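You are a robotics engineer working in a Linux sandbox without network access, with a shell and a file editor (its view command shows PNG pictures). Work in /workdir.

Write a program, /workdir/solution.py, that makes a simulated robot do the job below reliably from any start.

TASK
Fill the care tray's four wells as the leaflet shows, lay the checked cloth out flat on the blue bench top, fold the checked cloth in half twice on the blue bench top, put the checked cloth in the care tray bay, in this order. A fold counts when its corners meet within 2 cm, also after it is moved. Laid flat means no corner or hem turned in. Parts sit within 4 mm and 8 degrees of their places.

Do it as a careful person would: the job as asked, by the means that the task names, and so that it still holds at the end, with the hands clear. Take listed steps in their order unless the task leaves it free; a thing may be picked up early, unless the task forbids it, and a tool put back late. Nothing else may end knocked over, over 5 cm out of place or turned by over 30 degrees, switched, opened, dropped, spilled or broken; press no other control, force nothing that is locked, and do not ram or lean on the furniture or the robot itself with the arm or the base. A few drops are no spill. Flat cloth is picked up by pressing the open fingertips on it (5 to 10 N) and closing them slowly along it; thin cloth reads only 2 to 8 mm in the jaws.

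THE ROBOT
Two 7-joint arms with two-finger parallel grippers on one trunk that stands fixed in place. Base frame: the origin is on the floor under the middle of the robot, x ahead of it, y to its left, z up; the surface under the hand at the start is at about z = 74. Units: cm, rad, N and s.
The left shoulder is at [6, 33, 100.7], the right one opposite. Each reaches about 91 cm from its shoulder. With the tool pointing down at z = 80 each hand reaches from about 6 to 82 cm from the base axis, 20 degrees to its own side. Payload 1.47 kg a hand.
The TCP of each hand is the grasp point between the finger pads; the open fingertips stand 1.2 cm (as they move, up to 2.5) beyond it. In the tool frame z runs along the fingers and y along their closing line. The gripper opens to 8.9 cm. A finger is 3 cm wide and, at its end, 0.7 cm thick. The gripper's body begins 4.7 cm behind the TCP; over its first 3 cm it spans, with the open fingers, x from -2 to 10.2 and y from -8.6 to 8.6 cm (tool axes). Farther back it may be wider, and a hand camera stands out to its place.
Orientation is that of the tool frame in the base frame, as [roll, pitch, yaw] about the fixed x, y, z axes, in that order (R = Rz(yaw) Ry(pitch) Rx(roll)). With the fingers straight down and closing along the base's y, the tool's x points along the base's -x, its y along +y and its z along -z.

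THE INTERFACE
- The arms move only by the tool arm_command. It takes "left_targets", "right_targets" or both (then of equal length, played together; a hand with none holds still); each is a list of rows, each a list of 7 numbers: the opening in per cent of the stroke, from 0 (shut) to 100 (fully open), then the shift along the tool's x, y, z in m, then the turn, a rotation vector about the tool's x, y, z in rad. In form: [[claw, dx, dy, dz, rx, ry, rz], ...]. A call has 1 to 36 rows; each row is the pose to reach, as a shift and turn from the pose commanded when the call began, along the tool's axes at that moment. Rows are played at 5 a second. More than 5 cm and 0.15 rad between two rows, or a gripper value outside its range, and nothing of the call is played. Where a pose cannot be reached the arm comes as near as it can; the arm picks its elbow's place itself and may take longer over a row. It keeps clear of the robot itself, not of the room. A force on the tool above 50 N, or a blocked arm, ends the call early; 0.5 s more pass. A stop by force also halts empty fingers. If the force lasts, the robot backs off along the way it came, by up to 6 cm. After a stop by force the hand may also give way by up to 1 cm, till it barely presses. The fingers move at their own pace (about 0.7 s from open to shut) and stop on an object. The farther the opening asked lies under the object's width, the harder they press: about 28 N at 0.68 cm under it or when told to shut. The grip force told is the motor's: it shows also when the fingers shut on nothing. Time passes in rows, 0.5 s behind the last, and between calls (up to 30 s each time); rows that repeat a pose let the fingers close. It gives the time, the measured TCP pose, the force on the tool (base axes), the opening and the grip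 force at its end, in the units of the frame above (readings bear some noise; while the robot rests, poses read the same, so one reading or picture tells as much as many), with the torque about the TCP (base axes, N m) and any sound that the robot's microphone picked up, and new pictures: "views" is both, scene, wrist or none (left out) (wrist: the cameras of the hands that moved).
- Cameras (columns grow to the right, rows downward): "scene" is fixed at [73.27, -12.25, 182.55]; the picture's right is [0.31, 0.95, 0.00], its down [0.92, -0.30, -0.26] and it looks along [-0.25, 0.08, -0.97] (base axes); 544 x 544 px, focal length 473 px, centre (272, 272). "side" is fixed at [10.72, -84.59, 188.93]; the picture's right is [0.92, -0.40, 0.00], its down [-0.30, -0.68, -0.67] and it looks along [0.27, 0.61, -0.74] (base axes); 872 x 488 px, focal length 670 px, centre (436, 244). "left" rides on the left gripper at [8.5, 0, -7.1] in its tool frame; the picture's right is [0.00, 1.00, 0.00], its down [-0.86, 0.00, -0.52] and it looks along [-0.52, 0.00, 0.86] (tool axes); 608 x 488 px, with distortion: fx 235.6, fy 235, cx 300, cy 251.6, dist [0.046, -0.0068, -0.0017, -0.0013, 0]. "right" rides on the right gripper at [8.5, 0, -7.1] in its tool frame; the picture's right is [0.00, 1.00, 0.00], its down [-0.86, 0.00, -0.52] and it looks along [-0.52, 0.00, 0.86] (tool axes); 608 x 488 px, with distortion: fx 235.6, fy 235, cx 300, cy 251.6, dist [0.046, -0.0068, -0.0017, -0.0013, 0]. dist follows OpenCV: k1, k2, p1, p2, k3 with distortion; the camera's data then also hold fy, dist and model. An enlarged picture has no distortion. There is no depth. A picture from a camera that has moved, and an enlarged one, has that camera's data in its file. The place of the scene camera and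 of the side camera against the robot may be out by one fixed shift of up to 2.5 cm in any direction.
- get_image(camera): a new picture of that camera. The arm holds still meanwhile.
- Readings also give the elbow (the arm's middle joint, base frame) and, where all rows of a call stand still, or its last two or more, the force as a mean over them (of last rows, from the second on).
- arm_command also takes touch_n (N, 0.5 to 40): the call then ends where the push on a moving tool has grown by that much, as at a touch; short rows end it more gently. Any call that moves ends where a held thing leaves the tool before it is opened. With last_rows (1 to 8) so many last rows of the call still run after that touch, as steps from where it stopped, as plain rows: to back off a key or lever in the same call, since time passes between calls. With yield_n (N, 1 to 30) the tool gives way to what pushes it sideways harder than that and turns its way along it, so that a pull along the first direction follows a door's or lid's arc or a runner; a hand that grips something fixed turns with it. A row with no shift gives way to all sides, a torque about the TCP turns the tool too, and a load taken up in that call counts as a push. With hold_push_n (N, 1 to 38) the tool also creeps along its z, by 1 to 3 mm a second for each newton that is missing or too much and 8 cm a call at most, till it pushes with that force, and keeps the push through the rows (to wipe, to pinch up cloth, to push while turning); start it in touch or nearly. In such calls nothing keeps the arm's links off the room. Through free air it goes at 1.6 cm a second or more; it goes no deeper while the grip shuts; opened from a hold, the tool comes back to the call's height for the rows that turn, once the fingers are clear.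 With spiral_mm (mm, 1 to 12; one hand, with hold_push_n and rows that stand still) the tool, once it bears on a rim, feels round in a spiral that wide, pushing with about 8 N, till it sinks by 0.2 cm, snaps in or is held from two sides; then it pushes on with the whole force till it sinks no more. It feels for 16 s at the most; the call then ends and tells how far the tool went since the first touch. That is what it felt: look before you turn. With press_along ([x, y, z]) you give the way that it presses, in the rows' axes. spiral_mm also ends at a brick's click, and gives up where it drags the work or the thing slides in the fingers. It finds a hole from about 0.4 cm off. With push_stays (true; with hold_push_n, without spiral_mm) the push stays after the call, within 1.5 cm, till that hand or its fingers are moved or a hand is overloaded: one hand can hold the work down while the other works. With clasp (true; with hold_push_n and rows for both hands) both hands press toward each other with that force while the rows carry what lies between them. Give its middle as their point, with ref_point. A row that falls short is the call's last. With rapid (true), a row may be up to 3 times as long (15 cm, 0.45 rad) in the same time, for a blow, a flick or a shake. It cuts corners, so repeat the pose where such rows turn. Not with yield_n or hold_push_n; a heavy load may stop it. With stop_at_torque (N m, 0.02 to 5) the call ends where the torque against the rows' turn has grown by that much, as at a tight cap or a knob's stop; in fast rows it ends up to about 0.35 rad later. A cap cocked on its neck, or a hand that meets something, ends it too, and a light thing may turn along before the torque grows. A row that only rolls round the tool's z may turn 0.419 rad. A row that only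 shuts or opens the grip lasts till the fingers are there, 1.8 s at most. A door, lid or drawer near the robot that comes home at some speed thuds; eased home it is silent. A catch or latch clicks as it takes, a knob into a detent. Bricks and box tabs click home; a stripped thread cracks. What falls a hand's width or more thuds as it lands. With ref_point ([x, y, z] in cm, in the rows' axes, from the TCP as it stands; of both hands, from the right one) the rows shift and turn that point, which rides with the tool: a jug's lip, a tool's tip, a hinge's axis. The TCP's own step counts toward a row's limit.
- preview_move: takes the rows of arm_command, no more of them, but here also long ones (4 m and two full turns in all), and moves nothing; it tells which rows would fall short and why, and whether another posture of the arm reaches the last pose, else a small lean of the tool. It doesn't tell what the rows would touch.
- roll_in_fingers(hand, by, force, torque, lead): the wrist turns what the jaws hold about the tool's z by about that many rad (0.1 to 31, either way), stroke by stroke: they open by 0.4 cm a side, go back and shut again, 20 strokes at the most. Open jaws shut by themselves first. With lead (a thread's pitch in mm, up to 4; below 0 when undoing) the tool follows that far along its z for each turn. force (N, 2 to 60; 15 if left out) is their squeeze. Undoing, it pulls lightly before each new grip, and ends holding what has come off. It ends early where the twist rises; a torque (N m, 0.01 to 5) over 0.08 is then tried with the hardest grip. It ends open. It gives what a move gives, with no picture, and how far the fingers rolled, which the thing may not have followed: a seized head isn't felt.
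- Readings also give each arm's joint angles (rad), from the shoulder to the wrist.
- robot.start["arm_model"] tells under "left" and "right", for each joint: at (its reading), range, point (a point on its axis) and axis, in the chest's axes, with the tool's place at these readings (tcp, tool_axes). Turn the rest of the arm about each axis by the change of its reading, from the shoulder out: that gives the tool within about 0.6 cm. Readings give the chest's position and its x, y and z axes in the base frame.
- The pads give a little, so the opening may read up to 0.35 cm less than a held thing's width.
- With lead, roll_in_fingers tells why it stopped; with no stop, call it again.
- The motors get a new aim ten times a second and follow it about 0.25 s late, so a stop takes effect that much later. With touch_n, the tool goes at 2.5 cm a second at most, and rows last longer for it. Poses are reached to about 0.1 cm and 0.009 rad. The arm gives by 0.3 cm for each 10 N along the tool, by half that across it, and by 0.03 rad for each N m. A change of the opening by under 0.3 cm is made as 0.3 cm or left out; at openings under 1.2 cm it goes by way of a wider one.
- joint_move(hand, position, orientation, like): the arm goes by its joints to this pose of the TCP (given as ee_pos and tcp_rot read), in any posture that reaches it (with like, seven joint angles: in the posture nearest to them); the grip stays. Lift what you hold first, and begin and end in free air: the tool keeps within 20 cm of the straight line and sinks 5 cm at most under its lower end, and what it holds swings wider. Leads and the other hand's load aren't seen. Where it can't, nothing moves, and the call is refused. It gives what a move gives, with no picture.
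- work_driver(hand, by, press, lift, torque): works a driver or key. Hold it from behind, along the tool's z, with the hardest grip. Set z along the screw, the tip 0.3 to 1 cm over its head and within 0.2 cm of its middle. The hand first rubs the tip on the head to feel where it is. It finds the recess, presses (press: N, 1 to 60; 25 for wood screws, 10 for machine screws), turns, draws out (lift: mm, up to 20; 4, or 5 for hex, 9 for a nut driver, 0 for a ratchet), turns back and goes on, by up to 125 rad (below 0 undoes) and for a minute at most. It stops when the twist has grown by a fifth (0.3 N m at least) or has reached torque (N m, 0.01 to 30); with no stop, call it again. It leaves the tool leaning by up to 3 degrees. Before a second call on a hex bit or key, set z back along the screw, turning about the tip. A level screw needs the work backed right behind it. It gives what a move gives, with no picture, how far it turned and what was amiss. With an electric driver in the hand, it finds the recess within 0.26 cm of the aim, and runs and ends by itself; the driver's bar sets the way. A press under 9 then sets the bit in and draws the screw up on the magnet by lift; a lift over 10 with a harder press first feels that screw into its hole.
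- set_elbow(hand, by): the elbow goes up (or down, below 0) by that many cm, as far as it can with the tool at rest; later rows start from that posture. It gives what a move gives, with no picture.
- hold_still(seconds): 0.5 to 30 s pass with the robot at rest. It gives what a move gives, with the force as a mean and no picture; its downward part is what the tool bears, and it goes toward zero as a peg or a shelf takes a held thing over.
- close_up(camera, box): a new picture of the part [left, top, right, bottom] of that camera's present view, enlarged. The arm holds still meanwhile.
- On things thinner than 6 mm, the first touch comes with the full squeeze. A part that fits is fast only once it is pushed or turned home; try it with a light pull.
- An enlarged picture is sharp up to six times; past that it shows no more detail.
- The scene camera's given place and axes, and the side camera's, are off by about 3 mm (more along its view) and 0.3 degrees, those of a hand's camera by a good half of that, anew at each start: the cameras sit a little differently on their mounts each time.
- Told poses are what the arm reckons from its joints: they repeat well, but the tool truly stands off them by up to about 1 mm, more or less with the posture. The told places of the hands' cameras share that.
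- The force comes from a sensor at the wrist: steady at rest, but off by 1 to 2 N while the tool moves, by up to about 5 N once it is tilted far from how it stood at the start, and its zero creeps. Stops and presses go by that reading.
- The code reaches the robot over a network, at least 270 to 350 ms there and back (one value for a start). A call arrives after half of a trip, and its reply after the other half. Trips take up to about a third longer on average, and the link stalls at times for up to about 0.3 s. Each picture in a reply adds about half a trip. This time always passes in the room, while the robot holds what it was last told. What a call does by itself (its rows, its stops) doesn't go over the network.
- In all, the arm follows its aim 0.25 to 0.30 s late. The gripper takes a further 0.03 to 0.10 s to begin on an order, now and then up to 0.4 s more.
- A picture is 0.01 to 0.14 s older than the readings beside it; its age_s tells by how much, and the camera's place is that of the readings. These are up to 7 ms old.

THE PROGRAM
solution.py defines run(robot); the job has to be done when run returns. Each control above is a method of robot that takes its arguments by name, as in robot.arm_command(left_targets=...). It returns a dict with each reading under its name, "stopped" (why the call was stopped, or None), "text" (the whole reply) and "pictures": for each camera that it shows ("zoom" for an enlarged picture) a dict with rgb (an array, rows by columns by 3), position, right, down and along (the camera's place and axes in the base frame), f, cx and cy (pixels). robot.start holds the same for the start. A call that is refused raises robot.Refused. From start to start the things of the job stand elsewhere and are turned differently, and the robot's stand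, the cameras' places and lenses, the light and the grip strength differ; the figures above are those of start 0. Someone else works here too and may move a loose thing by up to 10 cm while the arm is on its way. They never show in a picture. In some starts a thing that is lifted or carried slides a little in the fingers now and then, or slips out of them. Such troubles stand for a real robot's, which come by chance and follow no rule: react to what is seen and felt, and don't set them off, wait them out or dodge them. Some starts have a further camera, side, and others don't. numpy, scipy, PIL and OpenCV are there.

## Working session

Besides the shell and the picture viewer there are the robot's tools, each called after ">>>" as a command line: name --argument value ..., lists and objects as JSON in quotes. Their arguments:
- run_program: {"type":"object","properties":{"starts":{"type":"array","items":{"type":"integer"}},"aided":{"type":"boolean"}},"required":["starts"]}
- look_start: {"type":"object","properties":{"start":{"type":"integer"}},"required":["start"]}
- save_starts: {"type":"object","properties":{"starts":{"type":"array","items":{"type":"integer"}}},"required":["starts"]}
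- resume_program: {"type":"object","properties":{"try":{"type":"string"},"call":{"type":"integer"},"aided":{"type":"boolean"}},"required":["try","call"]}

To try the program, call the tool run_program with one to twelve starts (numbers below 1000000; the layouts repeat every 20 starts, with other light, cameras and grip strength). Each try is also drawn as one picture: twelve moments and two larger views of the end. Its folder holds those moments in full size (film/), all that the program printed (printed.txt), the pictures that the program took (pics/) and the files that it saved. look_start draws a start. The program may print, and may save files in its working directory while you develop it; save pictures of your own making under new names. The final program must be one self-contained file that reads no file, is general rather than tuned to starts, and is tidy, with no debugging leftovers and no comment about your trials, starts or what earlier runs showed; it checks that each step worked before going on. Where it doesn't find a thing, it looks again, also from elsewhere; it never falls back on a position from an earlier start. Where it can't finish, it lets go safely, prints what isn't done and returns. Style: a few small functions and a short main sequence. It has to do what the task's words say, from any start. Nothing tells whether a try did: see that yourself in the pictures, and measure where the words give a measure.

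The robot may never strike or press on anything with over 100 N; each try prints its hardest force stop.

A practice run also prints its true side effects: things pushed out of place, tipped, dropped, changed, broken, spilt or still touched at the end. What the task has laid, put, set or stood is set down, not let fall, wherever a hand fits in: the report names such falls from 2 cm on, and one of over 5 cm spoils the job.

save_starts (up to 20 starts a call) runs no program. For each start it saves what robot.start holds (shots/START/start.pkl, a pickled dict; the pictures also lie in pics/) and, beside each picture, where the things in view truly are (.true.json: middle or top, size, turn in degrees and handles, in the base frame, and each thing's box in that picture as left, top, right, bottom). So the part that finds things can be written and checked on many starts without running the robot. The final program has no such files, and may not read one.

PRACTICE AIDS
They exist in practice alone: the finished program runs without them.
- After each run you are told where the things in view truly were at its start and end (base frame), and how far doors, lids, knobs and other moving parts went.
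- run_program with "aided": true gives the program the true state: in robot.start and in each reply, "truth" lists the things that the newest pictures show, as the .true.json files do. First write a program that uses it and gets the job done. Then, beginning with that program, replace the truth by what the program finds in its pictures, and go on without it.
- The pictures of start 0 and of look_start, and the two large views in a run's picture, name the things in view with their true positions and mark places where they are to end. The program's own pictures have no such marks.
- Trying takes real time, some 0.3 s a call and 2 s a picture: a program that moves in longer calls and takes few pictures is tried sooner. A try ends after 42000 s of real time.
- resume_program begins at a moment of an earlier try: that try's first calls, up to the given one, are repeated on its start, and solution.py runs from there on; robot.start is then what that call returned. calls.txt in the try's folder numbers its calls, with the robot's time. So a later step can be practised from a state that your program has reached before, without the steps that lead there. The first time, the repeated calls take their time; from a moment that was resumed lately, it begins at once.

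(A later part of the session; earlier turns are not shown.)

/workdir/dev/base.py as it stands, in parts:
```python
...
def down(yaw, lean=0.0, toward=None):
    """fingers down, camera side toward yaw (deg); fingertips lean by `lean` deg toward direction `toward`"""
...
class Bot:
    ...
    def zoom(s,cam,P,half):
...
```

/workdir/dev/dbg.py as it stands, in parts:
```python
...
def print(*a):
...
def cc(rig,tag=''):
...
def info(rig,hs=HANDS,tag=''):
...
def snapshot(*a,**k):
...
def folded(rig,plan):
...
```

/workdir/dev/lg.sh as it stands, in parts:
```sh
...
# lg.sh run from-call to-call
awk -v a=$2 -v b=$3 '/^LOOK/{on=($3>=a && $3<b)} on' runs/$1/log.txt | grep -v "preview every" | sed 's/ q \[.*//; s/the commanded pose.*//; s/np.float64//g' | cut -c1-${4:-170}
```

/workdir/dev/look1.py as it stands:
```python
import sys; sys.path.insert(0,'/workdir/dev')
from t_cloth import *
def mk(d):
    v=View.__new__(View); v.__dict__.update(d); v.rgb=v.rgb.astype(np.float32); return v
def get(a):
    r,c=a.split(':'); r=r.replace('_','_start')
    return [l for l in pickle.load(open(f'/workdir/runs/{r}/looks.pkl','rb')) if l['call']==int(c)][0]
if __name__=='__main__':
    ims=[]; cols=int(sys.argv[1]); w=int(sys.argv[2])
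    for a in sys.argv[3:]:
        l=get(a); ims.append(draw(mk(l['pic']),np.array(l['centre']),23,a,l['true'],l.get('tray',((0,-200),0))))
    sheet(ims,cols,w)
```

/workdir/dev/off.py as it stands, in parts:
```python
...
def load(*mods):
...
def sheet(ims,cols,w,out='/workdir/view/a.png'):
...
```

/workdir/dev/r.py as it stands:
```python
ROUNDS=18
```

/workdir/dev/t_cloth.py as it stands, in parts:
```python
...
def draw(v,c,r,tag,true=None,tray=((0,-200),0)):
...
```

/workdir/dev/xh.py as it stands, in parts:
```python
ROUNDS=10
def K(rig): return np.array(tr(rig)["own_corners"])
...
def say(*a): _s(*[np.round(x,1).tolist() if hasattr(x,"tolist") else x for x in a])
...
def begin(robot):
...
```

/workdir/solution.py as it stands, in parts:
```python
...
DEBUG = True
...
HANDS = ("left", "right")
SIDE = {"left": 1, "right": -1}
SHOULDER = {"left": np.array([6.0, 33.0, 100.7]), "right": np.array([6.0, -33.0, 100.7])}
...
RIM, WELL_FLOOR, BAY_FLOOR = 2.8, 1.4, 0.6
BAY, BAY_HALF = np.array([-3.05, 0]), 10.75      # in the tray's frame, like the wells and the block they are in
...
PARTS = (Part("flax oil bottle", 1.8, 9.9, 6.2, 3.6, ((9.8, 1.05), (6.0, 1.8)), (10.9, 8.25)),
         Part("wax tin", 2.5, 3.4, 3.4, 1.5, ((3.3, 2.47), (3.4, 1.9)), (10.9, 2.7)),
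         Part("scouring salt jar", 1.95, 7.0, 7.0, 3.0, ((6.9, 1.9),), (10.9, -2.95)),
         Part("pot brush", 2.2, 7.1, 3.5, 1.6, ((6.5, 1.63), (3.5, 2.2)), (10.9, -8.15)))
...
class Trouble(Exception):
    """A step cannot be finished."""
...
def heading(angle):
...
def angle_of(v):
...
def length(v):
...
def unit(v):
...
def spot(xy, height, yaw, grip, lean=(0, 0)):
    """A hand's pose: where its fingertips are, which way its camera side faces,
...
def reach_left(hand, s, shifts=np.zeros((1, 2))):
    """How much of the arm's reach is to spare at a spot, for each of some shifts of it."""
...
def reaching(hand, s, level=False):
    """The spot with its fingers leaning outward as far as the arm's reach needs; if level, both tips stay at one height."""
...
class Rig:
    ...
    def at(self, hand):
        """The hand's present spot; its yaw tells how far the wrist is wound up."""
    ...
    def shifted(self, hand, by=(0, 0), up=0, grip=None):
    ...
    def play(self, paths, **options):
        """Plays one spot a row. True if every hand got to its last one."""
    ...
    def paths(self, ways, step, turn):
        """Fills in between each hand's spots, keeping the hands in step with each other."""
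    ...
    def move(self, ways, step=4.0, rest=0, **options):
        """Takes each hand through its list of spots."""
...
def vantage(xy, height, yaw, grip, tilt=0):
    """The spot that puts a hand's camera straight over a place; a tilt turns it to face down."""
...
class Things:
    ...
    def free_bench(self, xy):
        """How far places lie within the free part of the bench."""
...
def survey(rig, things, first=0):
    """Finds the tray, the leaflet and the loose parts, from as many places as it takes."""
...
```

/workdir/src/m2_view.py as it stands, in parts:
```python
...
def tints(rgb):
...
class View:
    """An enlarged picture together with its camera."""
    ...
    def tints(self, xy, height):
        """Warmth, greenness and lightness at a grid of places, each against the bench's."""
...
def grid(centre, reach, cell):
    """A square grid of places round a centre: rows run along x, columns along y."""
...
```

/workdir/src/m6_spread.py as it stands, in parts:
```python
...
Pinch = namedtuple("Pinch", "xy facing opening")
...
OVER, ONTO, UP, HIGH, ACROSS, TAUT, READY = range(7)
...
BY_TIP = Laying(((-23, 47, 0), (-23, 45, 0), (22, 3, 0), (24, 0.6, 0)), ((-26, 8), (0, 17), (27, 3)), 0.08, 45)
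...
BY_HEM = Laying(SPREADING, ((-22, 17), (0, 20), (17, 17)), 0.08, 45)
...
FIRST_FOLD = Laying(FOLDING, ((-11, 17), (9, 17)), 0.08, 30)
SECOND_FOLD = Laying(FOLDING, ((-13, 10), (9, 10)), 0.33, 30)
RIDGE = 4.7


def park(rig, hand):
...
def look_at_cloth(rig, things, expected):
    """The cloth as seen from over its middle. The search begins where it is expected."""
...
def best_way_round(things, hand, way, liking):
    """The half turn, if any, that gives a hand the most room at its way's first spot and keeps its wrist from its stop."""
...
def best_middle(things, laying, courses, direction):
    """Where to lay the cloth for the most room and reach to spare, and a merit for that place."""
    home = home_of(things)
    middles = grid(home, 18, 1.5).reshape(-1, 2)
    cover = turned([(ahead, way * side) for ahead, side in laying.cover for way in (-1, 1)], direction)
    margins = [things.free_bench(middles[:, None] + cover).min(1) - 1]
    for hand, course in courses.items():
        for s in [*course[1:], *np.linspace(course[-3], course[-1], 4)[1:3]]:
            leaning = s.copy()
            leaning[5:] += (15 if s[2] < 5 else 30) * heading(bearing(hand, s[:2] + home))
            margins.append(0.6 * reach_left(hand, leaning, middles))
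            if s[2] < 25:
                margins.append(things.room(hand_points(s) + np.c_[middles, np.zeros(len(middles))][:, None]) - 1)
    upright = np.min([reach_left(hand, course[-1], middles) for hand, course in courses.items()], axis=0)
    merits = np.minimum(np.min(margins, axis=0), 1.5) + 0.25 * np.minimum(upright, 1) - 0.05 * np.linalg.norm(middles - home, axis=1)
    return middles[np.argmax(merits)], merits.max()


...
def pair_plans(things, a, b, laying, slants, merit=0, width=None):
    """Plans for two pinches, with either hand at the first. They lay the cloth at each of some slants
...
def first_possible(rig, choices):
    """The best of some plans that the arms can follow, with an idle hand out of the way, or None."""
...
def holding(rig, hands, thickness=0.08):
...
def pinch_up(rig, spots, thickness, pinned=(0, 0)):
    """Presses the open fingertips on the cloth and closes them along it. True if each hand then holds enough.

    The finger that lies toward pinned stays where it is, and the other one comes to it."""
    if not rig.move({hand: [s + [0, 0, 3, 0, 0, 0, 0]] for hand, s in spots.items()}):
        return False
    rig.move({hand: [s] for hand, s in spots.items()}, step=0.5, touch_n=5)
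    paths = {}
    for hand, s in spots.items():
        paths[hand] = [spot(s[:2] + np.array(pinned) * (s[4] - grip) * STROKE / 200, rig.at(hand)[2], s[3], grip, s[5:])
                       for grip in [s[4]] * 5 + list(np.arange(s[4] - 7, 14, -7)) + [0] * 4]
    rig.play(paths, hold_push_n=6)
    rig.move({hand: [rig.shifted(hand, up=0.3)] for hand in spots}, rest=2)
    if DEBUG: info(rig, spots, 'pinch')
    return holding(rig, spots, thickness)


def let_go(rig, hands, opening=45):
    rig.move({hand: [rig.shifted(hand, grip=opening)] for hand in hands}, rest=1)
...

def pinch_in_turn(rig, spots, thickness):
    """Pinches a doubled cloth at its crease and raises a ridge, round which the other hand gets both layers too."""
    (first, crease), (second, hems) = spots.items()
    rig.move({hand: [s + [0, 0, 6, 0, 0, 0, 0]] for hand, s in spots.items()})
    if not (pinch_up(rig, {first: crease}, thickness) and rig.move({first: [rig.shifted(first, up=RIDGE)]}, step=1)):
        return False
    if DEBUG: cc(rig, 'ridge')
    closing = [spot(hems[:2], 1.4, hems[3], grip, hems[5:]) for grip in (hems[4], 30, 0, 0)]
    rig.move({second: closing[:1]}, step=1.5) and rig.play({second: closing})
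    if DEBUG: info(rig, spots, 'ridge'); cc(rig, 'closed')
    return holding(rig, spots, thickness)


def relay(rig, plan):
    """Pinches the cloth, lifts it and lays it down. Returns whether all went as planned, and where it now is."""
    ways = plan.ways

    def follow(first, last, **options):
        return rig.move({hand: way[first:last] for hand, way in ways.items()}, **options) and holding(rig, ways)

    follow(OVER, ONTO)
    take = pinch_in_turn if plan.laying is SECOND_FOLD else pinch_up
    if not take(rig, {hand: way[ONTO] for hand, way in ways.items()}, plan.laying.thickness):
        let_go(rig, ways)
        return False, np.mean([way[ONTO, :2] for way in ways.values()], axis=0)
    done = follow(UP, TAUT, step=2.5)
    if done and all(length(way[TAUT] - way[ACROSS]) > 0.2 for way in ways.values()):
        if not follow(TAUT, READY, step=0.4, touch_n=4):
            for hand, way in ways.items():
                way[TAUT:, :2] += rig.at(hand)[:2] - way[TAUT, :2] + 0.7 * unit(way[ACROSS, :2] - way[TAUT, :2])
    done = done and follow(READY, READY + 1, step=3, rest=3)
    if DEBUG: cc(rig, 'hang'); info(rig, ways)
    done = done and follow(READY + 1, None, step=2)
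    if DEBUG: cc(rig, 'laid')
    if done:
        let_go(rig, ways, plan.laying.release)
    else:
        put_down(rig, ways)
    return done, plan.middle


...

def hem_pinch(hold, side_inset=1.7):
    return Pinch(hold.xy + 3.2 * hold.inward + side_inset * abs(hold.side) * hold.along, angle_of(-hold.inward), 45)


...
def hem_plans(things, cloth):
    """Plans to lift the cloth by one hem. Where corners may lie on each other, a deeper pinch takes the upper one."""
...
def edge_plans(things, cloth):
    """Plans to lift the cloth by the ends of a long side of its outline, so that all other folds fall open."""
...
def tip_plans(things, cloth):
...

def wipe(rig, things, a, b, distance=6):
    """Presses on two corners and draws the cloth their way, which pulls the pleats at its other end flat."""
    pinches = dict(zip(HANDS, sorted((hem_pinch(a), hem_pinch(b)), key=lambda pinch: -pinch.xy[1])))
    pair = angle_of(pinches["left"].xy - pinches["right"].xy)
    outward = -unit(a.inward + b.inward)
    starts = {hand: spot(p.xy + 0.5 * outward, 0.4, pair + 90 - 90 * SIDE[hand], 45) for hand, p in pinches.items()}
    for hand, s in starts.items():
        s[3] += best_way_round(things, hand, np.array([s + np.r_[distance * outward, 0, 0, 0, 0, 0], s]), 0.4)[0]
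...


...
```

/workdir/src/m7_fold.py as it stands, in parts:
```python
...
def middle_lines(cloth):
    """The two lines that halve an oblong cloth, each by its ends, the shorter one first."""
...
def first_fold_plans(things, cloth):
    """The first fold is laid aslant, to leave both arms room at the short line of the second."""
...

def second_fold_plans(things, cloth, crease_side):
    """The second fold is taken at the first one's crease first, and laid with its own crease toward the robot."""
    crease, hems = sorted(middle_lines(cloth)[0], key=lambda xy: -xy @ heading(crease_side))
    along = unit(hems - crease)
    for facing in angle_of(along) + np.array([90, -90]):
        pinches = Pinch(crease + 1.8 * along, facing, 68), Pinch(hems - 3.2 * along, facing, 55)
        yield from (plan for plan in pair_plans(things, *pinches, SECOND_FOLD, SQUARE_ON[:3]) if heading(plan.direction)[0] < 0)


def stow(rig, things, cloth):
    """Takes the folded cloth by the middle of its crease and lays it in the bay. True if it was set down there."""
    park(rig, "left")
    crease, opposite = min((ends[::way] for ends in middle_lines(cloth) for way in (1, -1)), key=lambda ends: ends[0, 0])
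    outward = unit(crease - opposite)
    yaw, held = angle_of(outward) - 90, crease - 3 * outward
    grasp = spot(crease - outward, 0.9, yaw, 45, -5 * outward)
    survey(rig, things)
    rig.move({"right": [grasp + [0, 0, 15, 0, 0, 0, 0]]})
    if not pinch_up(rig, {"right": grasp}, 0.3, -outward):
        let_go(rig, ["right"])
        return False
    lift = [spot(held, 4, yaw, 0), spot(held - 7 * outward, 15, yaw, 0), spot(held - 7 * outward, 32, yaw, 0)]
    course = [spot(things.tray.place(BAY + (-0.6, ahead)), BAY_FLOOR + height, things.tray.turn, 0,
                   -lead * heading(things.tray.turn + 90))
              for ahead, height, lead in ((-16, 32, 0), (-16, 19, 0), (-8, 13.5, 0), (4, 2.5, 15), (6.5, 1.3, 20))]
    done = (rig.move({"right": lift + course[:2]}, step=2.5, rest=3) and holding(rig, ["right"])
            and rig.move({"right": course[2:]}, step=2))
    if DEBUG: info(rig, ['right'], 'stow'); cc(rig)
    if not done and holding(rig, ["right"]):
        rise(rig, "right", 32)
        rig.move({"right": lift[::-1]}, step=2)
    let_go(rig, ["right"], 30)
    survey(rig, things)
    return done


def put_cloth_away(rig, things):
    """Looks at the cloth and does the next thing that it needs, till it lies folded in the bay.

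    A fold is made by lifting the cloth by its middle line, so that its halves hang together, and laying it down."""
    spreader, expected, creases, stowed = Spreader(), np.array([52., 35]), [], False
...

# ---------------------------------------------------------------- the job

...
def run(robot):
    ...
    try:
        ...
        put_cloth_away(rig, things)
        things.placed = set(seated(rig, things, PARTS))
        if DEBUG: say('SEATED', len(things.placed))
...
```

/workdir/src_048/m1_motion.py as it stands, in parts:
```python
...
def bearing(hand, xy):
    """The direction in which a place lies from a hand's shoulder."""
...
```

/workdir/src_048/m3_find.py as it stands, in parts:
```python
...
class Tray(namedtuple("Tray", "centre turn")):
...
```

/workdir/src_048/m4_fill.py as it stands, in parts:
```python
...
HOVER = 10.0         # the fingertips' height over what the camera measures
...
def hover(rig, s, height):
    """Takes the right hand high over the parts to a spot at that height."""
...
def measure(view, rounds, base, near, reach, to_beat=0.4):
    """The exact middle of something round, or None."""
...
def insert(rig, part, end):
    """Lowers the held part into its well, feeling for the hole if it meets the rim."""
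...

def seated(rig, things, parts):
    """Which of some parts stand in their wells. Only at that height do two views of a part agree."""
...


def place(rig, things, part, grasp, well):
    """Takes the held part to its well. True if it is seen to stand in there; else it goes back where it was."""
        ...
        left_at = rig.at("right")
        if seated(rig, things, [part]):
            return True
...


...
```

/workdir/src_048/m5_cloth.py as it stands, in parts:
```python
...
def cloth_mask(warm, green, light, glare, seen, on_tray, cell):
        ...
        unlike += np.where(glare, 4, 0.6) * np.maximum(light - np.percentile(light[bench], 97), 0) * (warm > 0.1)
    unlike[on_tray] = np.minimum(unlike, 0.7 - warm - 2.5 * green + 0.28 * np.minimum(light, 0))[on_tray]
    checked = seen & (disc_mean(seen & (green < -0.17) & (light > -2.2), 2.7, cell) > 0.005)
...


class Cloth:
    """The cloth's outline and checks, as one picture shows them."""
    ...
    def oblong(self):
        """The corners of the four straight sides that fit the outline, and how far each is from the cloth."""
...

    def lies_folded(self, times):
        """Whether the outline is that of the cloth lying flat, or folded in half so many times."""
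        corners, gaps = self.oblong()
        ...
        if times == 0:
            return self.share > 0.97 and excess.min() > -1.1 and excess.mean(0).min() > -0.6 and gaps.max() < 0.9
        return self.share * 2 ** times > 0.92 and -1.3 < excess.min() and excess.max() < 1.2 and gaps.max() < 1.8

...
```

View /workdir/view/a.png

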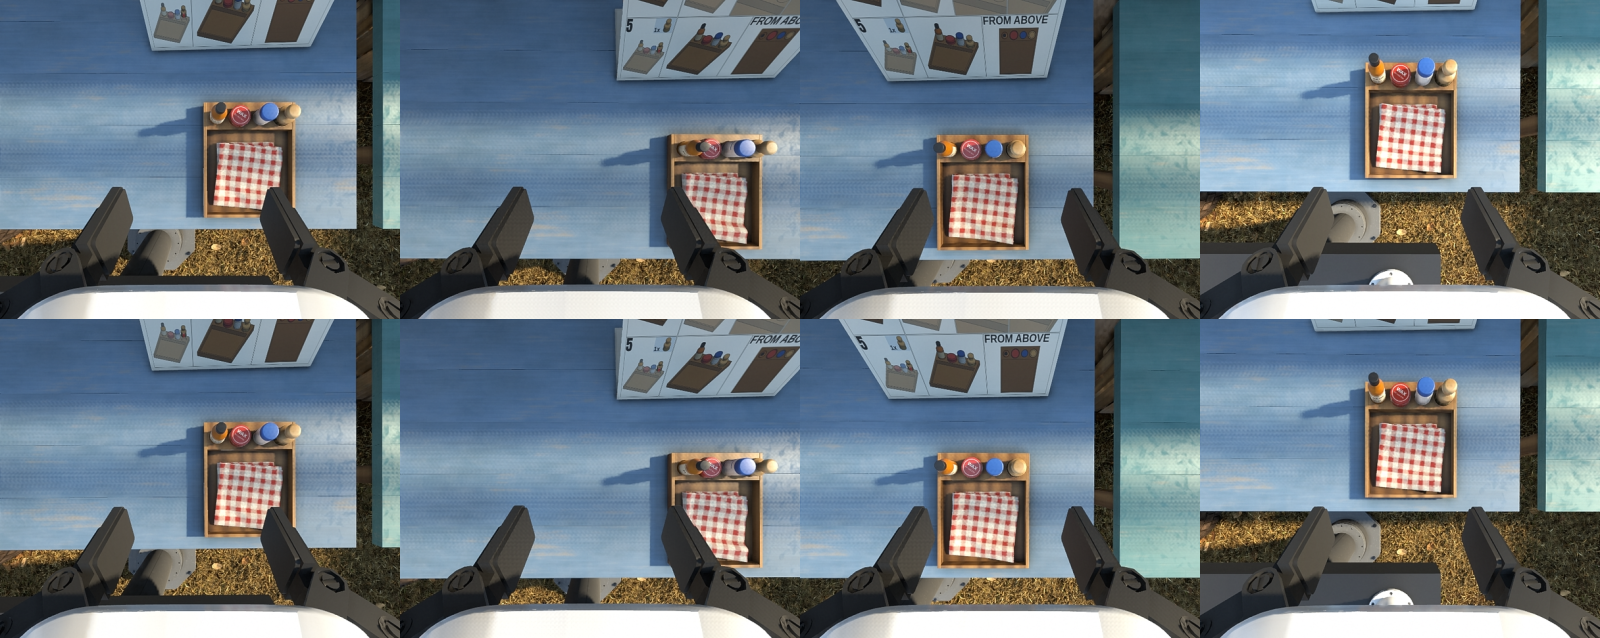

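```bash
cd /workdir && for s in 50 51 52 53 56; do echo == $s; awk '/^FOLD2 180/{n++} n>0' runs/045_start$s/log.txt | grep -v preview | sed 's/ q \[.*//; s/np.float64//g' | awk '/SEATED/{print; exit} {print}' | cut -c1-215 | head -24; done
```

```text
== 50
FOLD2 180
  FOLDED ahead/side/z [[-8.5, 7.9, 0.6], [-8.3, 8.0, 0.7], [-6.8, 8.2, 0.1], [-6.4, 6.1, 0.4]]
LOOK call 461 t 1148.9 area 26.4 true 0.27 [[62.5, -3.2, 74.6], [62.3, -3.3, 74.7], [60.8, -3.5, 74.1], [60.4, -1.4, 74.4]] sides [17.1 17.  17.1 17.1] gaps [0.2 0.3 0.4 0.1] mism 2.1 2.8
   pinch right [48.4, 4.8, 0.4, 91.0, 0.0, 4.8, 0.2] F [-0.3, 0.9, 2.1] open 0.56 ff 20.1
   stow right [48.0, -31.6, 1.9, 0.1, 0.0, 0.3, -20.1] F [-0.1, 0.4, -0.6] open 0.53 ff 18.9
    t 1182.2 corners [[40.3, -46.6, 74.9], [40.4, -46.6, 75.1], [40.4, -44.1, 75.3], [41.9, -45.0, 75.4]] open 0.25 top 77.2
STOW True
Not done: the cloth does not lie folded in the bay
TROUBLE the cloth does not lie folded in the bay
== 51
FOLD2 180
  FOLDED ahead/side/z [[-6.8, 8.5, 0.1], [-8.1, 7.7, 0.4], [-8.7, 7.9, 0.2], [-8.3, 7.4, 0.1]]
LOOK call 284 t 698.4 area 26.3 true 0.27 [[54.8, 0.5, 74.1], [56.1, 1.3, 74.4], [56.7, 1.1, 74.2], [56.3, 1.6, 74.1]] sides [16.9 16.9 17.1 17.4] gaps [0.3 0.3 0.5 0.2] mism 1.5 2.0
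   pinch right [42.9, 9.3, 0.9, 92.1, 0.0, 5.1, 0.2] F [0.0, 0.0, 4.7] open 0.69 ff 20.3
   stow right [33.0, -26.4, 2.1, 0.3, 0.0, 0.2, -19.8] F [0.3, -0.8, 1.2] open 0.48 ff 27.8
    t 732.4 corners [[24.9, -40.5, 74.7], [26.0, -40.6, 75.1], [25.7, -41.4, 74.8], [26.5, -41.3, 74.8]] open 0.25 top 77.6
STOW True
LOOK call 302 t 747.3 area 25.7 true 0.27 [[24.9, -40.5, 74.7], [25.9, -40.6, 75.1], [25.7, -41.4, 74.7], [26.5, -41.3, 74.7]] sides [16.6 17.3 17.  16.6] gaps [0.3 0.8 0.1 0.2] mism 1.0 1.8
   measure [ 47.61 -24.74] 0.56
   measure [ 47.66 -30.17] 0.83
   measure [ 47.63 -35.9 ] 0.92
   measure [ 47.65 -41.13] 0.81
   measure [ 47.57 -24.66] 0.71
   measure [ 47.62 -30.14] 0.89
   measure [ 47.62 -35.55] 0.35
   measure [ 47.55 -41.22] 0.0
SEATED 2
== 52
FOLD2 180
  FOLDED ahead/side/z [[-6.7, 8.5, 0.1], [-8.2, 8.3, 0.8], [-8.6, 8.3, 0.7], [-8.4, 7.9, 0.3]]
LOOK call 254 t 613.5 area 26.1 true 0.27 [[55.5, 10.5, 74.1], [57.0, 10.7, 74.8], [57.4, 10.7, 74.7], [57.2, 11.1, 74.3]] sides [16.9 16.8 17.4 16.9] gaps [0.2 0.4 0.4 0.2] mism 1.5 1.9
   pinch right [43.2, 18.7, 0.3, 91.4, 0.0, 5.2, 0.1] F [-0.9, 0.6, 2.7] open 0.57 ff 18.2
   stow right [43.0, -16.4, 1.9, 0.2, 0.0, 0.5, -20.1] F [-0.3, -0.1, 0.6] open 0.47 ff 27.5
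    t 648.5 corners [[35.1, -30.2, 74.7], [35.5, -31.9, 75.4], [35.8, -32.2, 75.3], [35.6, -32.2, 74.9]] open 0.25 top 77.5
STOW True
Not done: the cloth is not to be seen
TROUBLE the cloth is not to be seen
== 53
FOLD2 180
  FOLDED ahead/side/z [[-6.5, 9.1, 0.1], [-8.0, 8.9, 0.5], [-8.0, 8.3, 0.2], [-8.3, 8.0, 0.1]]
LOOK call 285 t 732.7 area 27.1 true 0.26 [[60.5, 10.0, 74.1], [62.0, 10.2, 74.5], [62.0, 10.8, 74.2], [62.3, 11.1, 74.1]] sides [17.2 16.9 17.4 17.6] gaps [0.4 0.5 0.2 0.1] mism 1.5 2.1
   pinch right [48.4, 19.0, 0.5, 89.9, 0.0, 5.3, 0.3] F [-0.5, 0.2, 3.4] open 0.55 ff 14.8
   stow right [48.2, -16.4, 2.0, -0.2, 0.0, 0.3, -19.6] F [0.0, 0.0, 0.6] open 0.53 ff 13.5
    t 768.3 corners [[40.1, -30.9, 74.7], [40.2, -31.7, 75.3], [40.5, -31.6, 75.0], [40.3, -31.7, 74.8]] open 0.25 top 77.3
STOW True
LOOK call 303 t 781.1 area 26.1 true 0.26 [[40.1, -30.9, 74.7], [40.2, -31.6, 75.4], [40.6, -31.6, 75.0], [40.3, -31.6, 74.8]] sides [16.8 17.1 16.9 17.1] gaps [0.4 0.2 0.1 0.1] mism 0.7 0.9
   measure [ 62.5  -14.79] 0.71
   measure [ 62.49 -20.22] 0.84
   measure [ 62.43 -25.82] 0.94
   measure [ 62.48 -31.02] 0.61
   measure [ 62.52 -14.67] 0.66
   measure [ 62.49 -20.15] 0.9
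   measure [ 62.48 -25.44] 0.34
   measure [ 62.66 -31.08] 0.0
SEATED 2
== 56
FOLD2 180
  FOLDED ahead/side/z [[-7.1, -8.2, 0.1], [-8.4, -7.8, 0.1], [-8.6, -7.9, 0.2], [-8.1, -8.0, 0.5]]
LOOK call 207 t 482.4 area 26.4 true 0.25 [[57.6, 12.5, 74.1], [58.9, 12.1, 74.1], [59.1, 12.2, 74.2], [58.6, 12.3, 74.5]] sides [16.9 17.2 16.7 17.6] gaps [0.3 0.3 0.3 0.5] mism 1.0 1.5
   pinch right [44.6, 4.5, 0.4, 88.9, 0.0, 5.3, -0.1] F [-0.7, 0.1, 2.3] open 0.52 ff 27.7
   stow right [48.1, -31.1, 1.8, -1.8, 0.0, -0.2, -20.1] F [0.0, -0.1, -0.2] open 0.44 ff 27.8
    t 515.0 corners [[56.2, -44.9, 74.7], [55.0, -47.1, 74.7], [55.0, -47.1, 74.9], [54.0, -47.1, 75.1]] open 0.26 top 77.3
STOW True
LOOK call 225 t 526.8 area 26.0 true 0.27 [[56.2, -44.9, 74.7], [55.0, -47.1, 74.7], [55.0, -47.1, 74.9], [54.0, -47.2, 75.1]] sides [16.7 17.5 17.2 16.5] gaps [0.1 1.1 0.1 0.3] mism 2.5 3.2
   measure [ 62.39 -29.85] 0.64
   measure [ 62.4  -35.24] 0.86
   measure [ 62.34 -40.89] 0.94
   measure [ 62.43 -46.12] 0.66
   measure [ 62.4  -29.73] 0.7
   measure [ 62.39 -35.16] 0.93
   measure [ 62.33 -40.49] 0.34
   measure [ 62.19 -46.24] 0.0
SEATED 2
```

```bash
cd /workdir && python3 - <<'E'
p='src/m6_spread.py'; s=open(p).read()
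def rep(a,b):
    global s
    assert s.count(a)==1,(s.count(a),a); s=s.replace(a,b)
def block(a,b,new):
    global s
    s=s[:s.index(a)]+new+(s[s.index(b):] if b else '')
rep('\nRIDGE = 4.7','')
rep('''    upright = np.min([reach_left''','''        if laying is FIRST_FOLD:
            next_pinch = 7 * heading(direction) * SIDE[hand] * np.sign(heading(direction)[1])
            margins.append(0.6 * reach_left(hand, spot(next_pinch, 0.5, 0, 0), middles) - 0.5)
    upright = np.min([reach_left''')
rep('''    """Presses the open fingertips on the cloth and closes them along it. True if each hand then holds enough.

    The finger that lies toward pinned stays where it is, and the other one comes to it."""''','''    """Presses the open fingertips on the cloth and closes them along it. True if each hand then holds enough;
    else they smooth their pleats out again. The finger that lies toward pinned stays, and the other one comes to it."""''')
rep('''    return holding(rig, spots, thickness)


def let_go''','''    if holding(rig, spots, thickness):
        return True
    rig.play({hand: path[:2:-1] for hand, path in paths.items()}, hold_push_n=4)
    rig.move({hand: [rig.shifted(hand, up=4)] for hand in spots})
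    return False


def let_go''')
block('def pinch_in_turn','def relay','''def pinch_in_turn(rig, spots, thickness):
    """Pinches with one hand after the other: the open side of a doubled cloth gives both layers only if it goes first."""
    rig.move({hand: [s + [0, 0, 4, 0, 0, 0, 0]] for hand, s in spots.items()})
    return all(pinch_up(rig, {hand: s}, thickness) for hand, s in spots.items())


''')
rep("    if DEBUG: cc(rig, 'laid')\n","")
rep('''def hem_pinch(hold, side_inset=1.7):''','''def hem_pinch(hold, side_inset):''')
block('def wipe',None,'''def wipe(rig, things, ends, outward, distance):
    """Strokes two corners outward and draws the cloth their way, which pulls its curls and pleats flat."""
    ends = sorted(ends, key=lambda xy: -xy[1])
    ways = {}
    for hand, corner, other in zip(HANDS, ends, ends[::-1]):
        along = unit(other - corner)
        way = np.array([spot(corner - back * outward + aside * along, height, angle_of(-along), 0) for back, aside, height
                        in ((3.5, 3.5, 14), (3.5, 3.5, 0.7), (1.2, 1.5, 0.5), (1.2 - distance, 1.1, 0.5))])
        way[:, 3] += best_way_round(things, hand, way[::-1], 0.4)[0]
        ways[hand] = way
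    if rig.move({hand: way[:2] for hand, way in ways.items()}):
        rig.move({hand: way[2:3] for hand, way in ways.items()}, step=0.7)
        rig.play({hand: [reaching(hand, way[2] + share * (way[3] - way[2]))
                         for share in (0, 0, 0, 0.15, 0.3, 0.5, 0.7, 0.85, 1, 1)] for hand, way in ways.items()}, hold_push_n=4)
        if DEBUG: info(rig, ways, 'wipe')
    rig.move({hand: [rig.shifted(hand, up=8)] for hand in ways}, step=3)


def mend(rig, things, corner, inward):
    """Frees a corner that is tucked under: lifts it by its diagonal and sets it down backward."""
    hand, other = sorted(HANDS, key=lambda hand: length(corner - SHOULDER[hand][:2] - 30 * heading(0)))
    way = np.array([spot(corner + inset * inward, height, angle_of(-inward), grip) for inset, height, grip
                    in ((4.6, 14, 45), (4.6, 0.5, 45), (4.6, 3, 0), (1.6, 3, 0), (1.6, 1.5, 0), (3.1, 0.5, 0))])
    way[:, 3] += best_way_round(things, hand, way[1:], 0)[0]
    park(rig, other)
    if rig.move({hand: way[:1]}) and pinch_up(rig, {hand: reaching(hand, way[1], level=True)}, 0.08):
        rig.move({hand: way[2:]}, step=1, rest=1)
    let_go(rig, [hand])


class Spreader:
    """Opens the cloth out step by step, and remembers what the last steps did."""

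    def __init__(self):
        self.wipes, self.missed = [], []
        self.widest, self.stuck, self.mends = 0, 0, 0

    def is_new(self, plan):
        return not any(all(length(way[ONTO, :2] - xy) < 3 for way, xy in zip(plan.ways.values(), places))
                       for places in self.missed if len(places) == len(plan.ways))

    def smooth(self, rig, things, cloth):
        """Wipes or mends a cloth that is nearly flat. False if neither is due."""
        corners, gaps = cloth.oblong()
        if self.wipes and cloth.share > 0.86:
            direction, distance = self.wipes.pop(0)
            ends = np.argsort(corners @ heading(direction))[2:]
            if gaps[ends].max() < 2.6:
                if DEBUG: say('WIPE')
                wipe(rig, things, corners[ends], unit(corners[ends].mean(0) - corners.mean(0)), distance)
                return True
        self.wipes = []
        if self.mends < 3 and cloth.lies_folded(0, tuck=2.6):
            inward = unit(corners.mean(0) - corners[np.argmax(gaps)])
            if DEBUG: say('MEND', gaps.max().round(1))
            mend(rig, things, corners[np.argmax(gaps)], inward)
            self.mends, self.wipes = self.mends + 1, [(180 * (inward[0] > 0), 3)]
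            return True
        return False

    def step(self, rig, things, cloth):
        """Smooths or relays the cloth once, and returns where it then is."""
        if self.smooth(rig, things, cloth):
            return cloth.centre
        if not self.missed:
            self.stuck = 0 if cloth.share > self.widest + 0.04 else self.stuck + 1
            self.widest = max(self.widest, cloth.share)
        by_two = chain(hem_plans(things, cloth), [edge_plans(things, cloth)]) if self.stuck < 3 else ()
        for choices in chain(by_two, tip_plans(things, cloth)):
            plan = first_possible(rig, filter(self.is_new, choices))
            if plan:
                done, xy = relay(rig, plan)
                if DEBUG: say(('TIP' if len(plan.ways) == 1 else 'HEM' if plan.laying is BY_HEM else 'EDGE') + ('' if done else ' FAILED'), plan.direction)
                self.widest, self.mends = self.widest * (plan.laying is not BY_TIP), 0
                if done and plan.laying is not BY_TIP:
                    self.wipes = [(plan.direction + 180, 6), (plan.direction, 2)]
                self.missed = [] if done else self.missed[-2:] + [[way[ONTO, :2] for way in plan.ways.values()]]
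                return xy
        if DEBUG: say('NOPLAN')
        self.missed, self.stuck = [], 0
        survey(rig, things)
        return cloth.centre
''')
open(p,'w').write(s)

p='src/m5_cloth.py'; s=open(p).read()
rep('''    def lies_folded(self, times):
        """Whether the outline is that of the cloth lying flat, or folded in half so many times."""''','''    def lies_folded(self, times, tuck=0.9):
        """Whether the outline is that of the cloth folded in half so many times, or flat with no deeper tuck at a corner."""''')
rep("and gaps.max() < 0.9","and gaps.max() < tuck")
open(p,'w').write(s)

p='src/m4_fill.py'; s=open(p).read()
block('def seated','def place','''def seated(rig, things, part):
    """Whether a part stands in its well. Only at that height do two views of it agree."""
    well, top = things.tray.place(part.well), WELL_FLOOR + part.height
    yaw, seen = things.tray.turn - 90, []
    for aside in (6, -4):
        hover(rig, vantage(well + aside * heading(yaw), 0, yaw, 80), top + HOVER)
        seen.append(measure(snapshot(rig, "right", well, 6, top / 2), part.rounds, WELL_FLOOR, well, 1.2, 0.3))
    return all(xy is not None for xy in seen) and length(seen[0] - seen[1]) < 0.3


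''')
s=s.replace('seated(rig, things, [part])','seated(rig, things, part)')
open(p,'w').write(s)

p='src/m7_fold.py'; s=open(p).read()
block('def second_fold_plans','# ---------------------------------------------------------------- the job','''def second_fold_plans(things, cloth, crease_side):
    """The second fold is laid with its crease toward the robot. Its lower half bends wider, so it gets a little more."""
    hems, crease = sorted(middle_lines(cloth)[0], key=lambda xy: xy @ heading(crease_side))
    along = unit(crease - hems)
    for facing in angle_of(along) + np.array([90, -90]):
        pinches = (Pinch(xy - 0.25 * heading(facing), facing, 55) for xy in (hems + 1.6 * along, crease - 2 * along))
        yield from (plan for plan in pair_plans(things, *pinches, SECOND_FOLD, (15, 0, 30)) if heading(plan.direction)[0] < 0)


def towing(course, ahead):
    """The spots that tow the folded cloth along a course of places and heights, the hand turning as the cloth does."""
    way, tail = [], course[0][:2] - 9 * ahead
    for a, b in zip(course, course[1:]):
        for point in np.linspace(a, b, int(length(b - a) / 2) + 2)[1:]:
            ahead = unit(point[:2] - tail)
            tail = point[:2] - 9 * ahead
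            way.append(spot(point, point[2], angle_of(ahead) + 90, 0, -20 * ahead))
    return way


def stow(rig, things, cloth, crease_side):
    """Takes the folded cloth by the middle of its crease and tows it over the rim into the bay, its layers lying
    on each other all the way. Returns where it then is, and which way its crease faces."""
    park(rig, "left")
    survey(rig, things)
    crease, opposite = max((ends[::way] for ends in middle_lines(cloth) for way in (1, -1)),
                           key=lambda ends: ends[0] @ heading(crease_side))
    outward = unit(crease - opposite)
    grasp, held = spot(crease - outward, 0.9, angle_of(outward) + 90, 45, -5 * outward), crease - 3 * outward
    course = [np.r_[held, 1], np.r_[held, 4]]
    course += [np.r_[things.tray.place(BAY + (-0.3, y)), height] for y, height in ((19, 7), (2, 7), (-4, 3.1), (-6.5, 1.9))]
    if rig.move({"right": [grasp + [0, 0, 15, 0, 0, 0, 0]]}) and pinch_up(rig, {"right": grasp}, 0.3, -outward):
        if not rig.move({"right": towing(course, outward)}, step=2.5) and holding(rig, ["right"]):
            rig.move({"right": [rig.shifted("right", up=1.9 - rig.at("right")[2])]}, step=0.5, touch_n=5)
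        if DEBUG: info(rig, ['right'], 'stow'); cc(rig)
    end = rig.at("right")
    let_go(rig, ["right"], 30)
    return end[:2] - 6 * heading(end[3] - 90), end[3] - 90


def put_cloth_away(rig, things):
    """Looks at the cloth and does the next thing that it needs, till it lies folded in the bay.

    A fold is made by lifting the cloth by its middle line, so that its halves hang together, and laying it down."""
    spreader, expected, creases = Spreader(), np.array([52., 35]), []
    for _ in range(ROUNDS):
        cloth = look_at_cloth(rig, things, expected)
        times = next((times for times in range(len(creases) + 1) if cloth.lies_folded(times)), None)
        if times == 2 and things.tray.distance(cloth.outline, BAY, BAY_HALF).max() < 0.3:
            return
        plan = None
        if times == 0 and not spreader.wipes:
            plan = first_possible(rig, first_fold_plans(things, cloth))
        elif times == 1:
            plan = first_possible(rig, second_fold_plans(things, cloth, creases[0]))
        if plan:
            done, expected = relay(rig, plan)
            creases = creases[:times] + [plan.direction] * done
            if DEBUG: say('FOLD%d' % (times + 1) + ('' if done else ' FAILED'), plan.direction); folded(rig, plan)
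        elif times == 2 and things.free_bench(cloth.outline).min() > -1:
            expected, creases[1] = stow(rig, things, cloth, creases[1])
            if DEBUG: say('STOW')
        else:
            if DEBUG and times: say('NOFOLD', times)
            spreader = Spreader() if creases else spreader
            expected, creases = spreader.step(rig, things, cloth), []
    raise Trouble("the cloth does not lie folded in the bay")


''')
rep("things.placed = set(seated(rig, things, PARTS))","things.placed = {part for part in PARTS if seated(rig, things, part)}")
open(p,'w').write(s)
E
cat > dev/x8.py <<'E'
def run(robot):
    rig,T=begin(robot)
    cl=look_at_cloth(rig,T,K(rig)[:,:2].mean(0)+(-4,6))
    plan=first_possible(rig,second_fold_plans(T,cl,120))
    say(relay(rig,plan)); folded(rig,plan)
    cl=look_at_cloth(rig,T,plan.middle)
    e,c=stow(rig,T,cl,plan.direction); say(e,c)
    cl=look_at_cloth(rig,T,e); say(cl.lies_folded(2),T.tray.distance(cl.outline, BAY, BAY_HALF).max())
    say([seated(rig,T,p) for p in PARTS])
E
./mk.sh src/m[0-7]*.py dev/dbg.py dev/xh.py dev/x8.py; python3 -m pyflakes solution.py 2>/dev/null | head; python3 dev/t_plan.py 045_55:200 045_41:138 045_41:156; grep LOOK runs/045_start55/log.txt | cut -c1-40
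```

```text
045_55:200 1.01
 F1 [(0.6, [57.0, 11.0], 120, {'r': [55.0, 1.0, 450.0], 'l': [55.0, 30.0, 90.0]}), (0.3, [56.0, 11.0], 127, {'r': [55.0, 1.0, 450.0], 'l': [55.0, 30.0, 90.0]})]
 2.4s
045_41:138 0.99
 F1 [(1.0, [48.0, 14.0], 120, {'r': [50.0, -2.0, 448.0], 'l': [51.0, 28.0, 88.0]}), (1.0, [46.0, 12.0], 240, {'r': [50.0, -2.0, 268.0], 'l': [51.0, 28.0, 268.0]})]
 2.6s
045_41:156 0.51
 F2 [(1.4, [48.0, 14.0], 195, {'l': [45.0, 20.0, 120.0], 'r': [51.0, 9.0, 300.0]}), (1.3, [48.0, 14.0], 180, {'l': [45.0, 20.0, 120.0], 'r': [51.0, 9.0, 300.0]})]
 0.9s
LOOK call 76 t 140.9 area 28.5 true 0.27
LOOK call 93 t 187.3 area 53.8 true 0.53
LOOK call 111 t 235.3 area 83.1 true 0.8
LOOK call 128 t 282.2 area 95.3 true 0.9
LOOK call 137 t 305.9 area 101.5 true 1.
LOOK call 155 t 347.1 area 52.0 true 0.5
LOOK call 174 t 399.9 area 48.8 true 0.4
LOOK call 191 t 445.4 area 95.2 true 0.9
LOOK call 200 t 468.4 area 101.1 true 1.
LOOK call 218 t 512.8 area 52.1 true 0.5
LOOK call 237 t 564.9 area 49.2 true 0.4
LOOK call 254 t 610.7 area 94.4 true 0.9
LOOK call 263 t 633.7 area 101.1 true 1.
LOOK call 281 t 677.6 area 52.1 true 0.5
LOOK call 300 t 729.8 area 46.9 true 0.4
LOOK call 317 t 775.0 area 94.3 true 0.9
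LOOK call 326 t 797.4 area 101.4 true 1.
LOOK call 344 t 847.6 area 52.0 true 0.5
```

>>> resume_program --try "045_start41" --call 156 --aided true

```text
start 41: the program crashed; ended at 519 s after 60 calls; force stops 0; side effects: none; picture: runs/053_start41/film.png
truly, at the start (base frame, cm): flax oil bottle middle [58.6, -4.9, 78.9], turned -87.0 degrees; wax tin middle [47.1, -9.7, 75.7], turned -107.0 degrees; scouring salt jar middle [55.4, -44.1, 77.5], turned 109.0 degrees; pot brush middle [59.6, -28.4, 77.5], turned 105.0 degrees; checked cloth middle [46.2, 34.8, 75.7], its own corners [[42.7, 39.3, 74.1], [34.9, 35.6, 74.7], [52.8, 34.6, 74.7], [55.0, 43.1, 74.1]], 28% lying open; blue bench top top [53.0, 5.0, 74.0], turned -90.0 degrees; care tray bay top [33.5, -28.0, 74.6], turned -90.0 degrees; care tray middle [36.6, -28.0, 75.4], turned -90.0 degrees; leaflet middle [75.9, -28.8, 87.3], turned -90.0 degrees
truly, at the end (base frame, cm): flax oil bottle middle [47.8, -20.0, 80.3], turned -87.0 degrees; wax tin middle [47.5, -25.7, 77.1], turned 124.0 degrees; scouring salt jar middle [47.4, -31.3, 78.9], turned 112.0 degrees; pot brush middle [47.1, -36.6, 78.9], turned 110.0 degrees; checked cloth middle [33.8, -27.6, 75.0], its own corners [[42.3, -20.6, 74.7], [42.0, -20.1, 75.1], [42.2, -19.9, 74.9], [41.9, -20.1, 74.8]], 26% lying open; blue bench top top [53.0, 5.0, 74.0], turned -90.0 degrees; care tray bay top [33.7, -27.8, 74.6], turned -92.0 degrees; care tray middle [36.7, -27.9, 75.4], turned -92.0 degrees; leaflet middle [75.9, -28.8, 87.3], turned -90.0 degrees
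2: 51% (0.4) (True, array([48., 14.])); 25: 26% (1.3) [33.5, -28.6] -94.5; Traceback (most recent call last):
  File "<frozen runpy>", line 203, in _run_module_as_main
  File "<frozen runpy>", line 88, in _run_code
  File "solution.py", line 1495, in run
    cl=look_at_cloth(rig,T,e); say(cl.lies_folded(2),T.tray.distance(cl.outline, BAY, BAY_HALF).max())
  File "solution.py", line 982, in look_at_cloth
    raise Trouble("the cloth is not to be seen")
<run_path>.Trouble: the cloth is not to be seen
```

```bash
cd /workdir
grep -E "FOLDED|stow|pinch" runs/053_start41/log.txt | cut -c1-150; cat > dev/t_bay.py <<'E'
import sys,glob; sys.path.insert(0,'/workdir/dev')
from look1 import *
ims=[]
for r,tc in (('053_start41',(36.6,-27.9)),('045_start52',(46.5,-23)),('045_start51',(36.5,-33.2)),('045_start53',(51.5,-22.9)),('045_start56',(51.6,-37.7))):
    fs=sorted(glob.glob(f'/workdir/runs/{r}/pics/*zoom.png'),key=lambda f:int(f.split('/')[-1].split('_')[0]))
    tr=Tray(np.array(tc),0); b=tr.place(BAY)
    f=[f for f in fs if (lambda p:p['position'][2]>110 and length(np.array(p['position'][:2])-b+9*heading(bearing('right',b)))<2.5)(json.load(open(f[:-4]+'.json')))][0]
    v=View(pic(f)); print(r,f[-13:],v.bench.round(2)); P=grid(b,18,0.1); w,g_,l=v.tints(P,0.8)
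    ims+=[v.rgb[:, :],draw(v,b,18,r,None,(tc,0)),128+200*(0.7-w-2.5*g_+0.28*np.minimum(l,0))[::-1,::-1],128+200*(w-0.15*l-g_)[::-1,::-1]]
sheet([cv2.resize(i,(300,300)) for i in ims],4,280)
E
python3 dev/t_bay.py
```

```text
   pinch right [51.6, 8.4, 0.3, -59.7, 0.0, -0.1, 0.3] F [0.1, 0.8, 3.2] open 0.59 ff 16.6 q [0.8, 0.7, -0.1, 1.6, 0.1, 0.8, 1.7]
   pinch left [45.0, 19.6, 0.2, 120.1, 0.0, 0.2, -0.1] F [0.6, -0.2, 0.7] open 0.43 ff 28.2 q [-1.8, -0.4, 2.2, 2.4, 0.6, 0.6, 2.0]
  FOLDED ahead/side/z [[-7.3, 8.1, 0.1], [-8.2, 7.9, 0.4], [-8.5, 7.8, 0.2], [-8.0, 7.4, 0.1]]
   pinch right [42.8, 13.0, 0.5, -73.9, 0.0, 5.2, 1.4] F [-1.0, -0.9, 3.6] open 0.49 ff 28.3 q [0.5, 0.7, 0.5, 1.8, -0.5, 0.7, 2.5]
   stow right [33.0, -34.5, 1.7, -4.5, 0.0, 1.2, 20.1] F [-0.3, -0.7, 0.2] open 0.43 ff 27.9 q [-2.2, 0.8, 1.6, 2.8, -0.8, 0.7, 0.3]
053_start41 /236_zoom.png [-0.22  0.03  4.99]
045_start52 /318_zoom.png [-0.14  0.04  4.79]
045_start51 /352_zoom.png [-0.15  0.02  5.33]
045_start53 /353_zoom.png [-0.13  0.04  5.02]
045_start56 /268_zoom.png [-0.36  0.02  5.  ]
```

View /workdir/view/a.png

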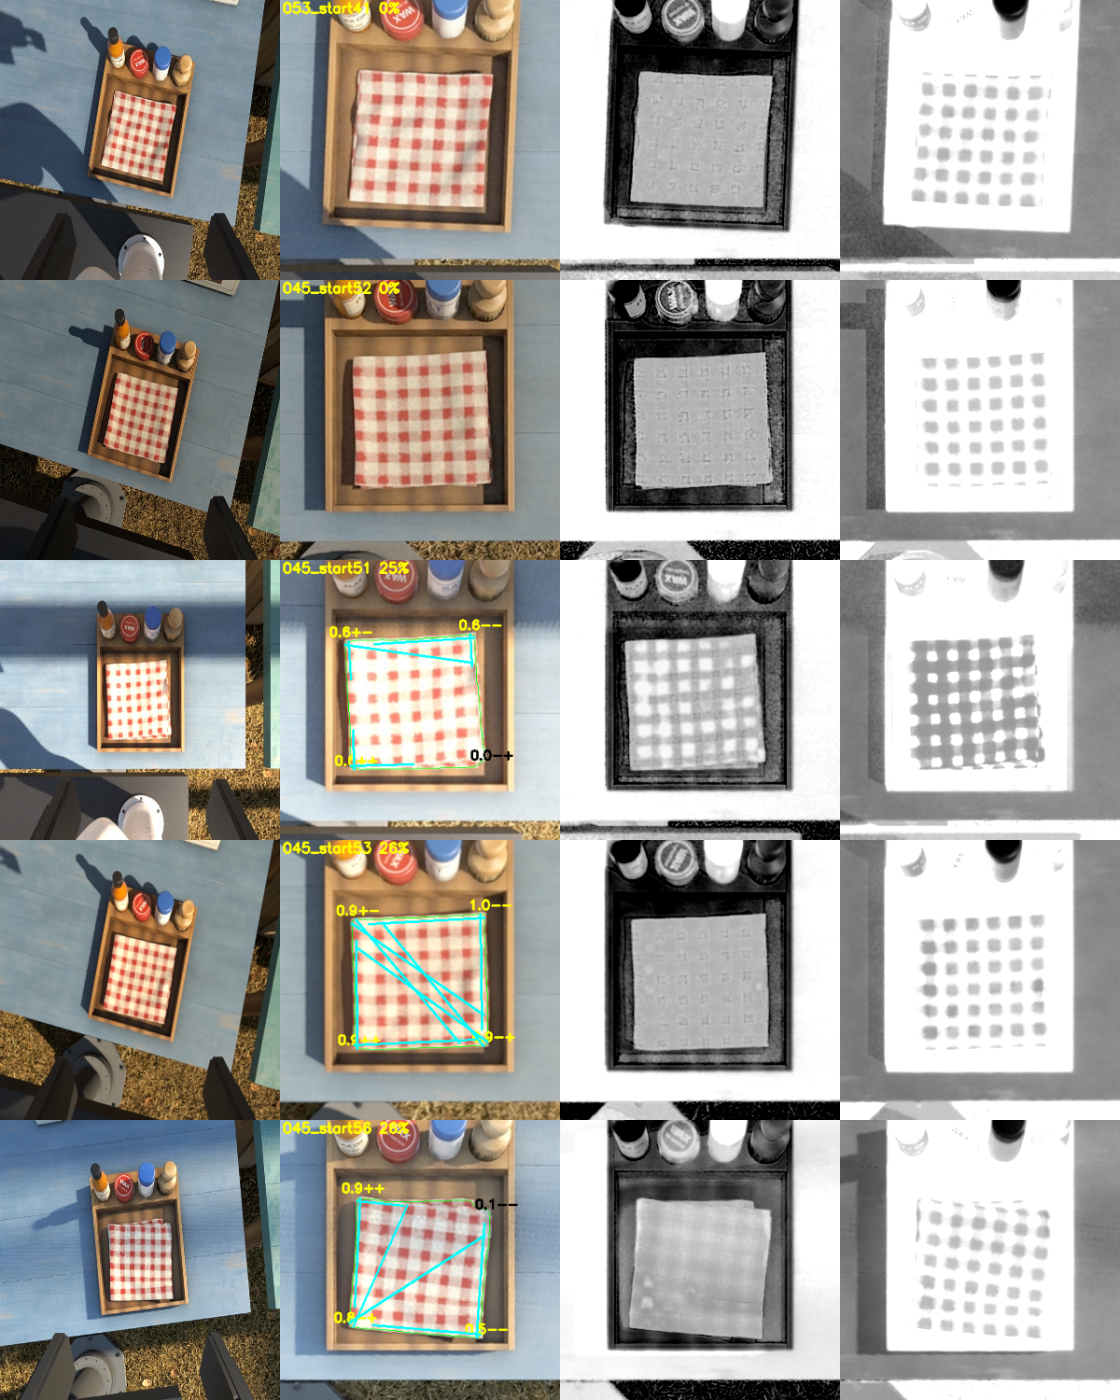

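```bash
cd /workdir && sed -i 's/np.minimum(unlike, 0.7 - warm/np.minimum(unlike, 0.87 - warm/' src/m5_cloth.py && cat > /tmp/t.py <<'E'
s=open('/workdir/dev/t_bay.py').read().replace("    ims+=","    c=Cloth(v,P,tr,tc[0]-17.7); print(round(c.share,3),c.lies_folded(2),tr.distance(c.outline,BAY,BAY_HALF).max().round(1))\n    ims+=")
exec(s)
E
python3 /tmp/t.py; echo "ROUNDS=26" > dev/r.py; ./mk.sh src/m[0-7]*.py dev/dbg.py dev/r.py; python3 -c "import ast;ast.parse(open('solution.py').read())"
```

```text
053_start41 /236_zoom.png [-0.22  0.03  4.99]
0.256 True -1.5
045_start52 /318_zoom.png [-0.14  0.04  4.79]
0.258 True -1.5
045_start51 /352_zoom.png [-0.15  0.02  5.33]
0.258 True -1.1
045_start53 /353_zoom.png [-0.13  0.04  5.02]
0.262 True -1.8
045_start56 /268_zoom.png [-0.36  0.02  5.  ]
0.261 True -0.7
```

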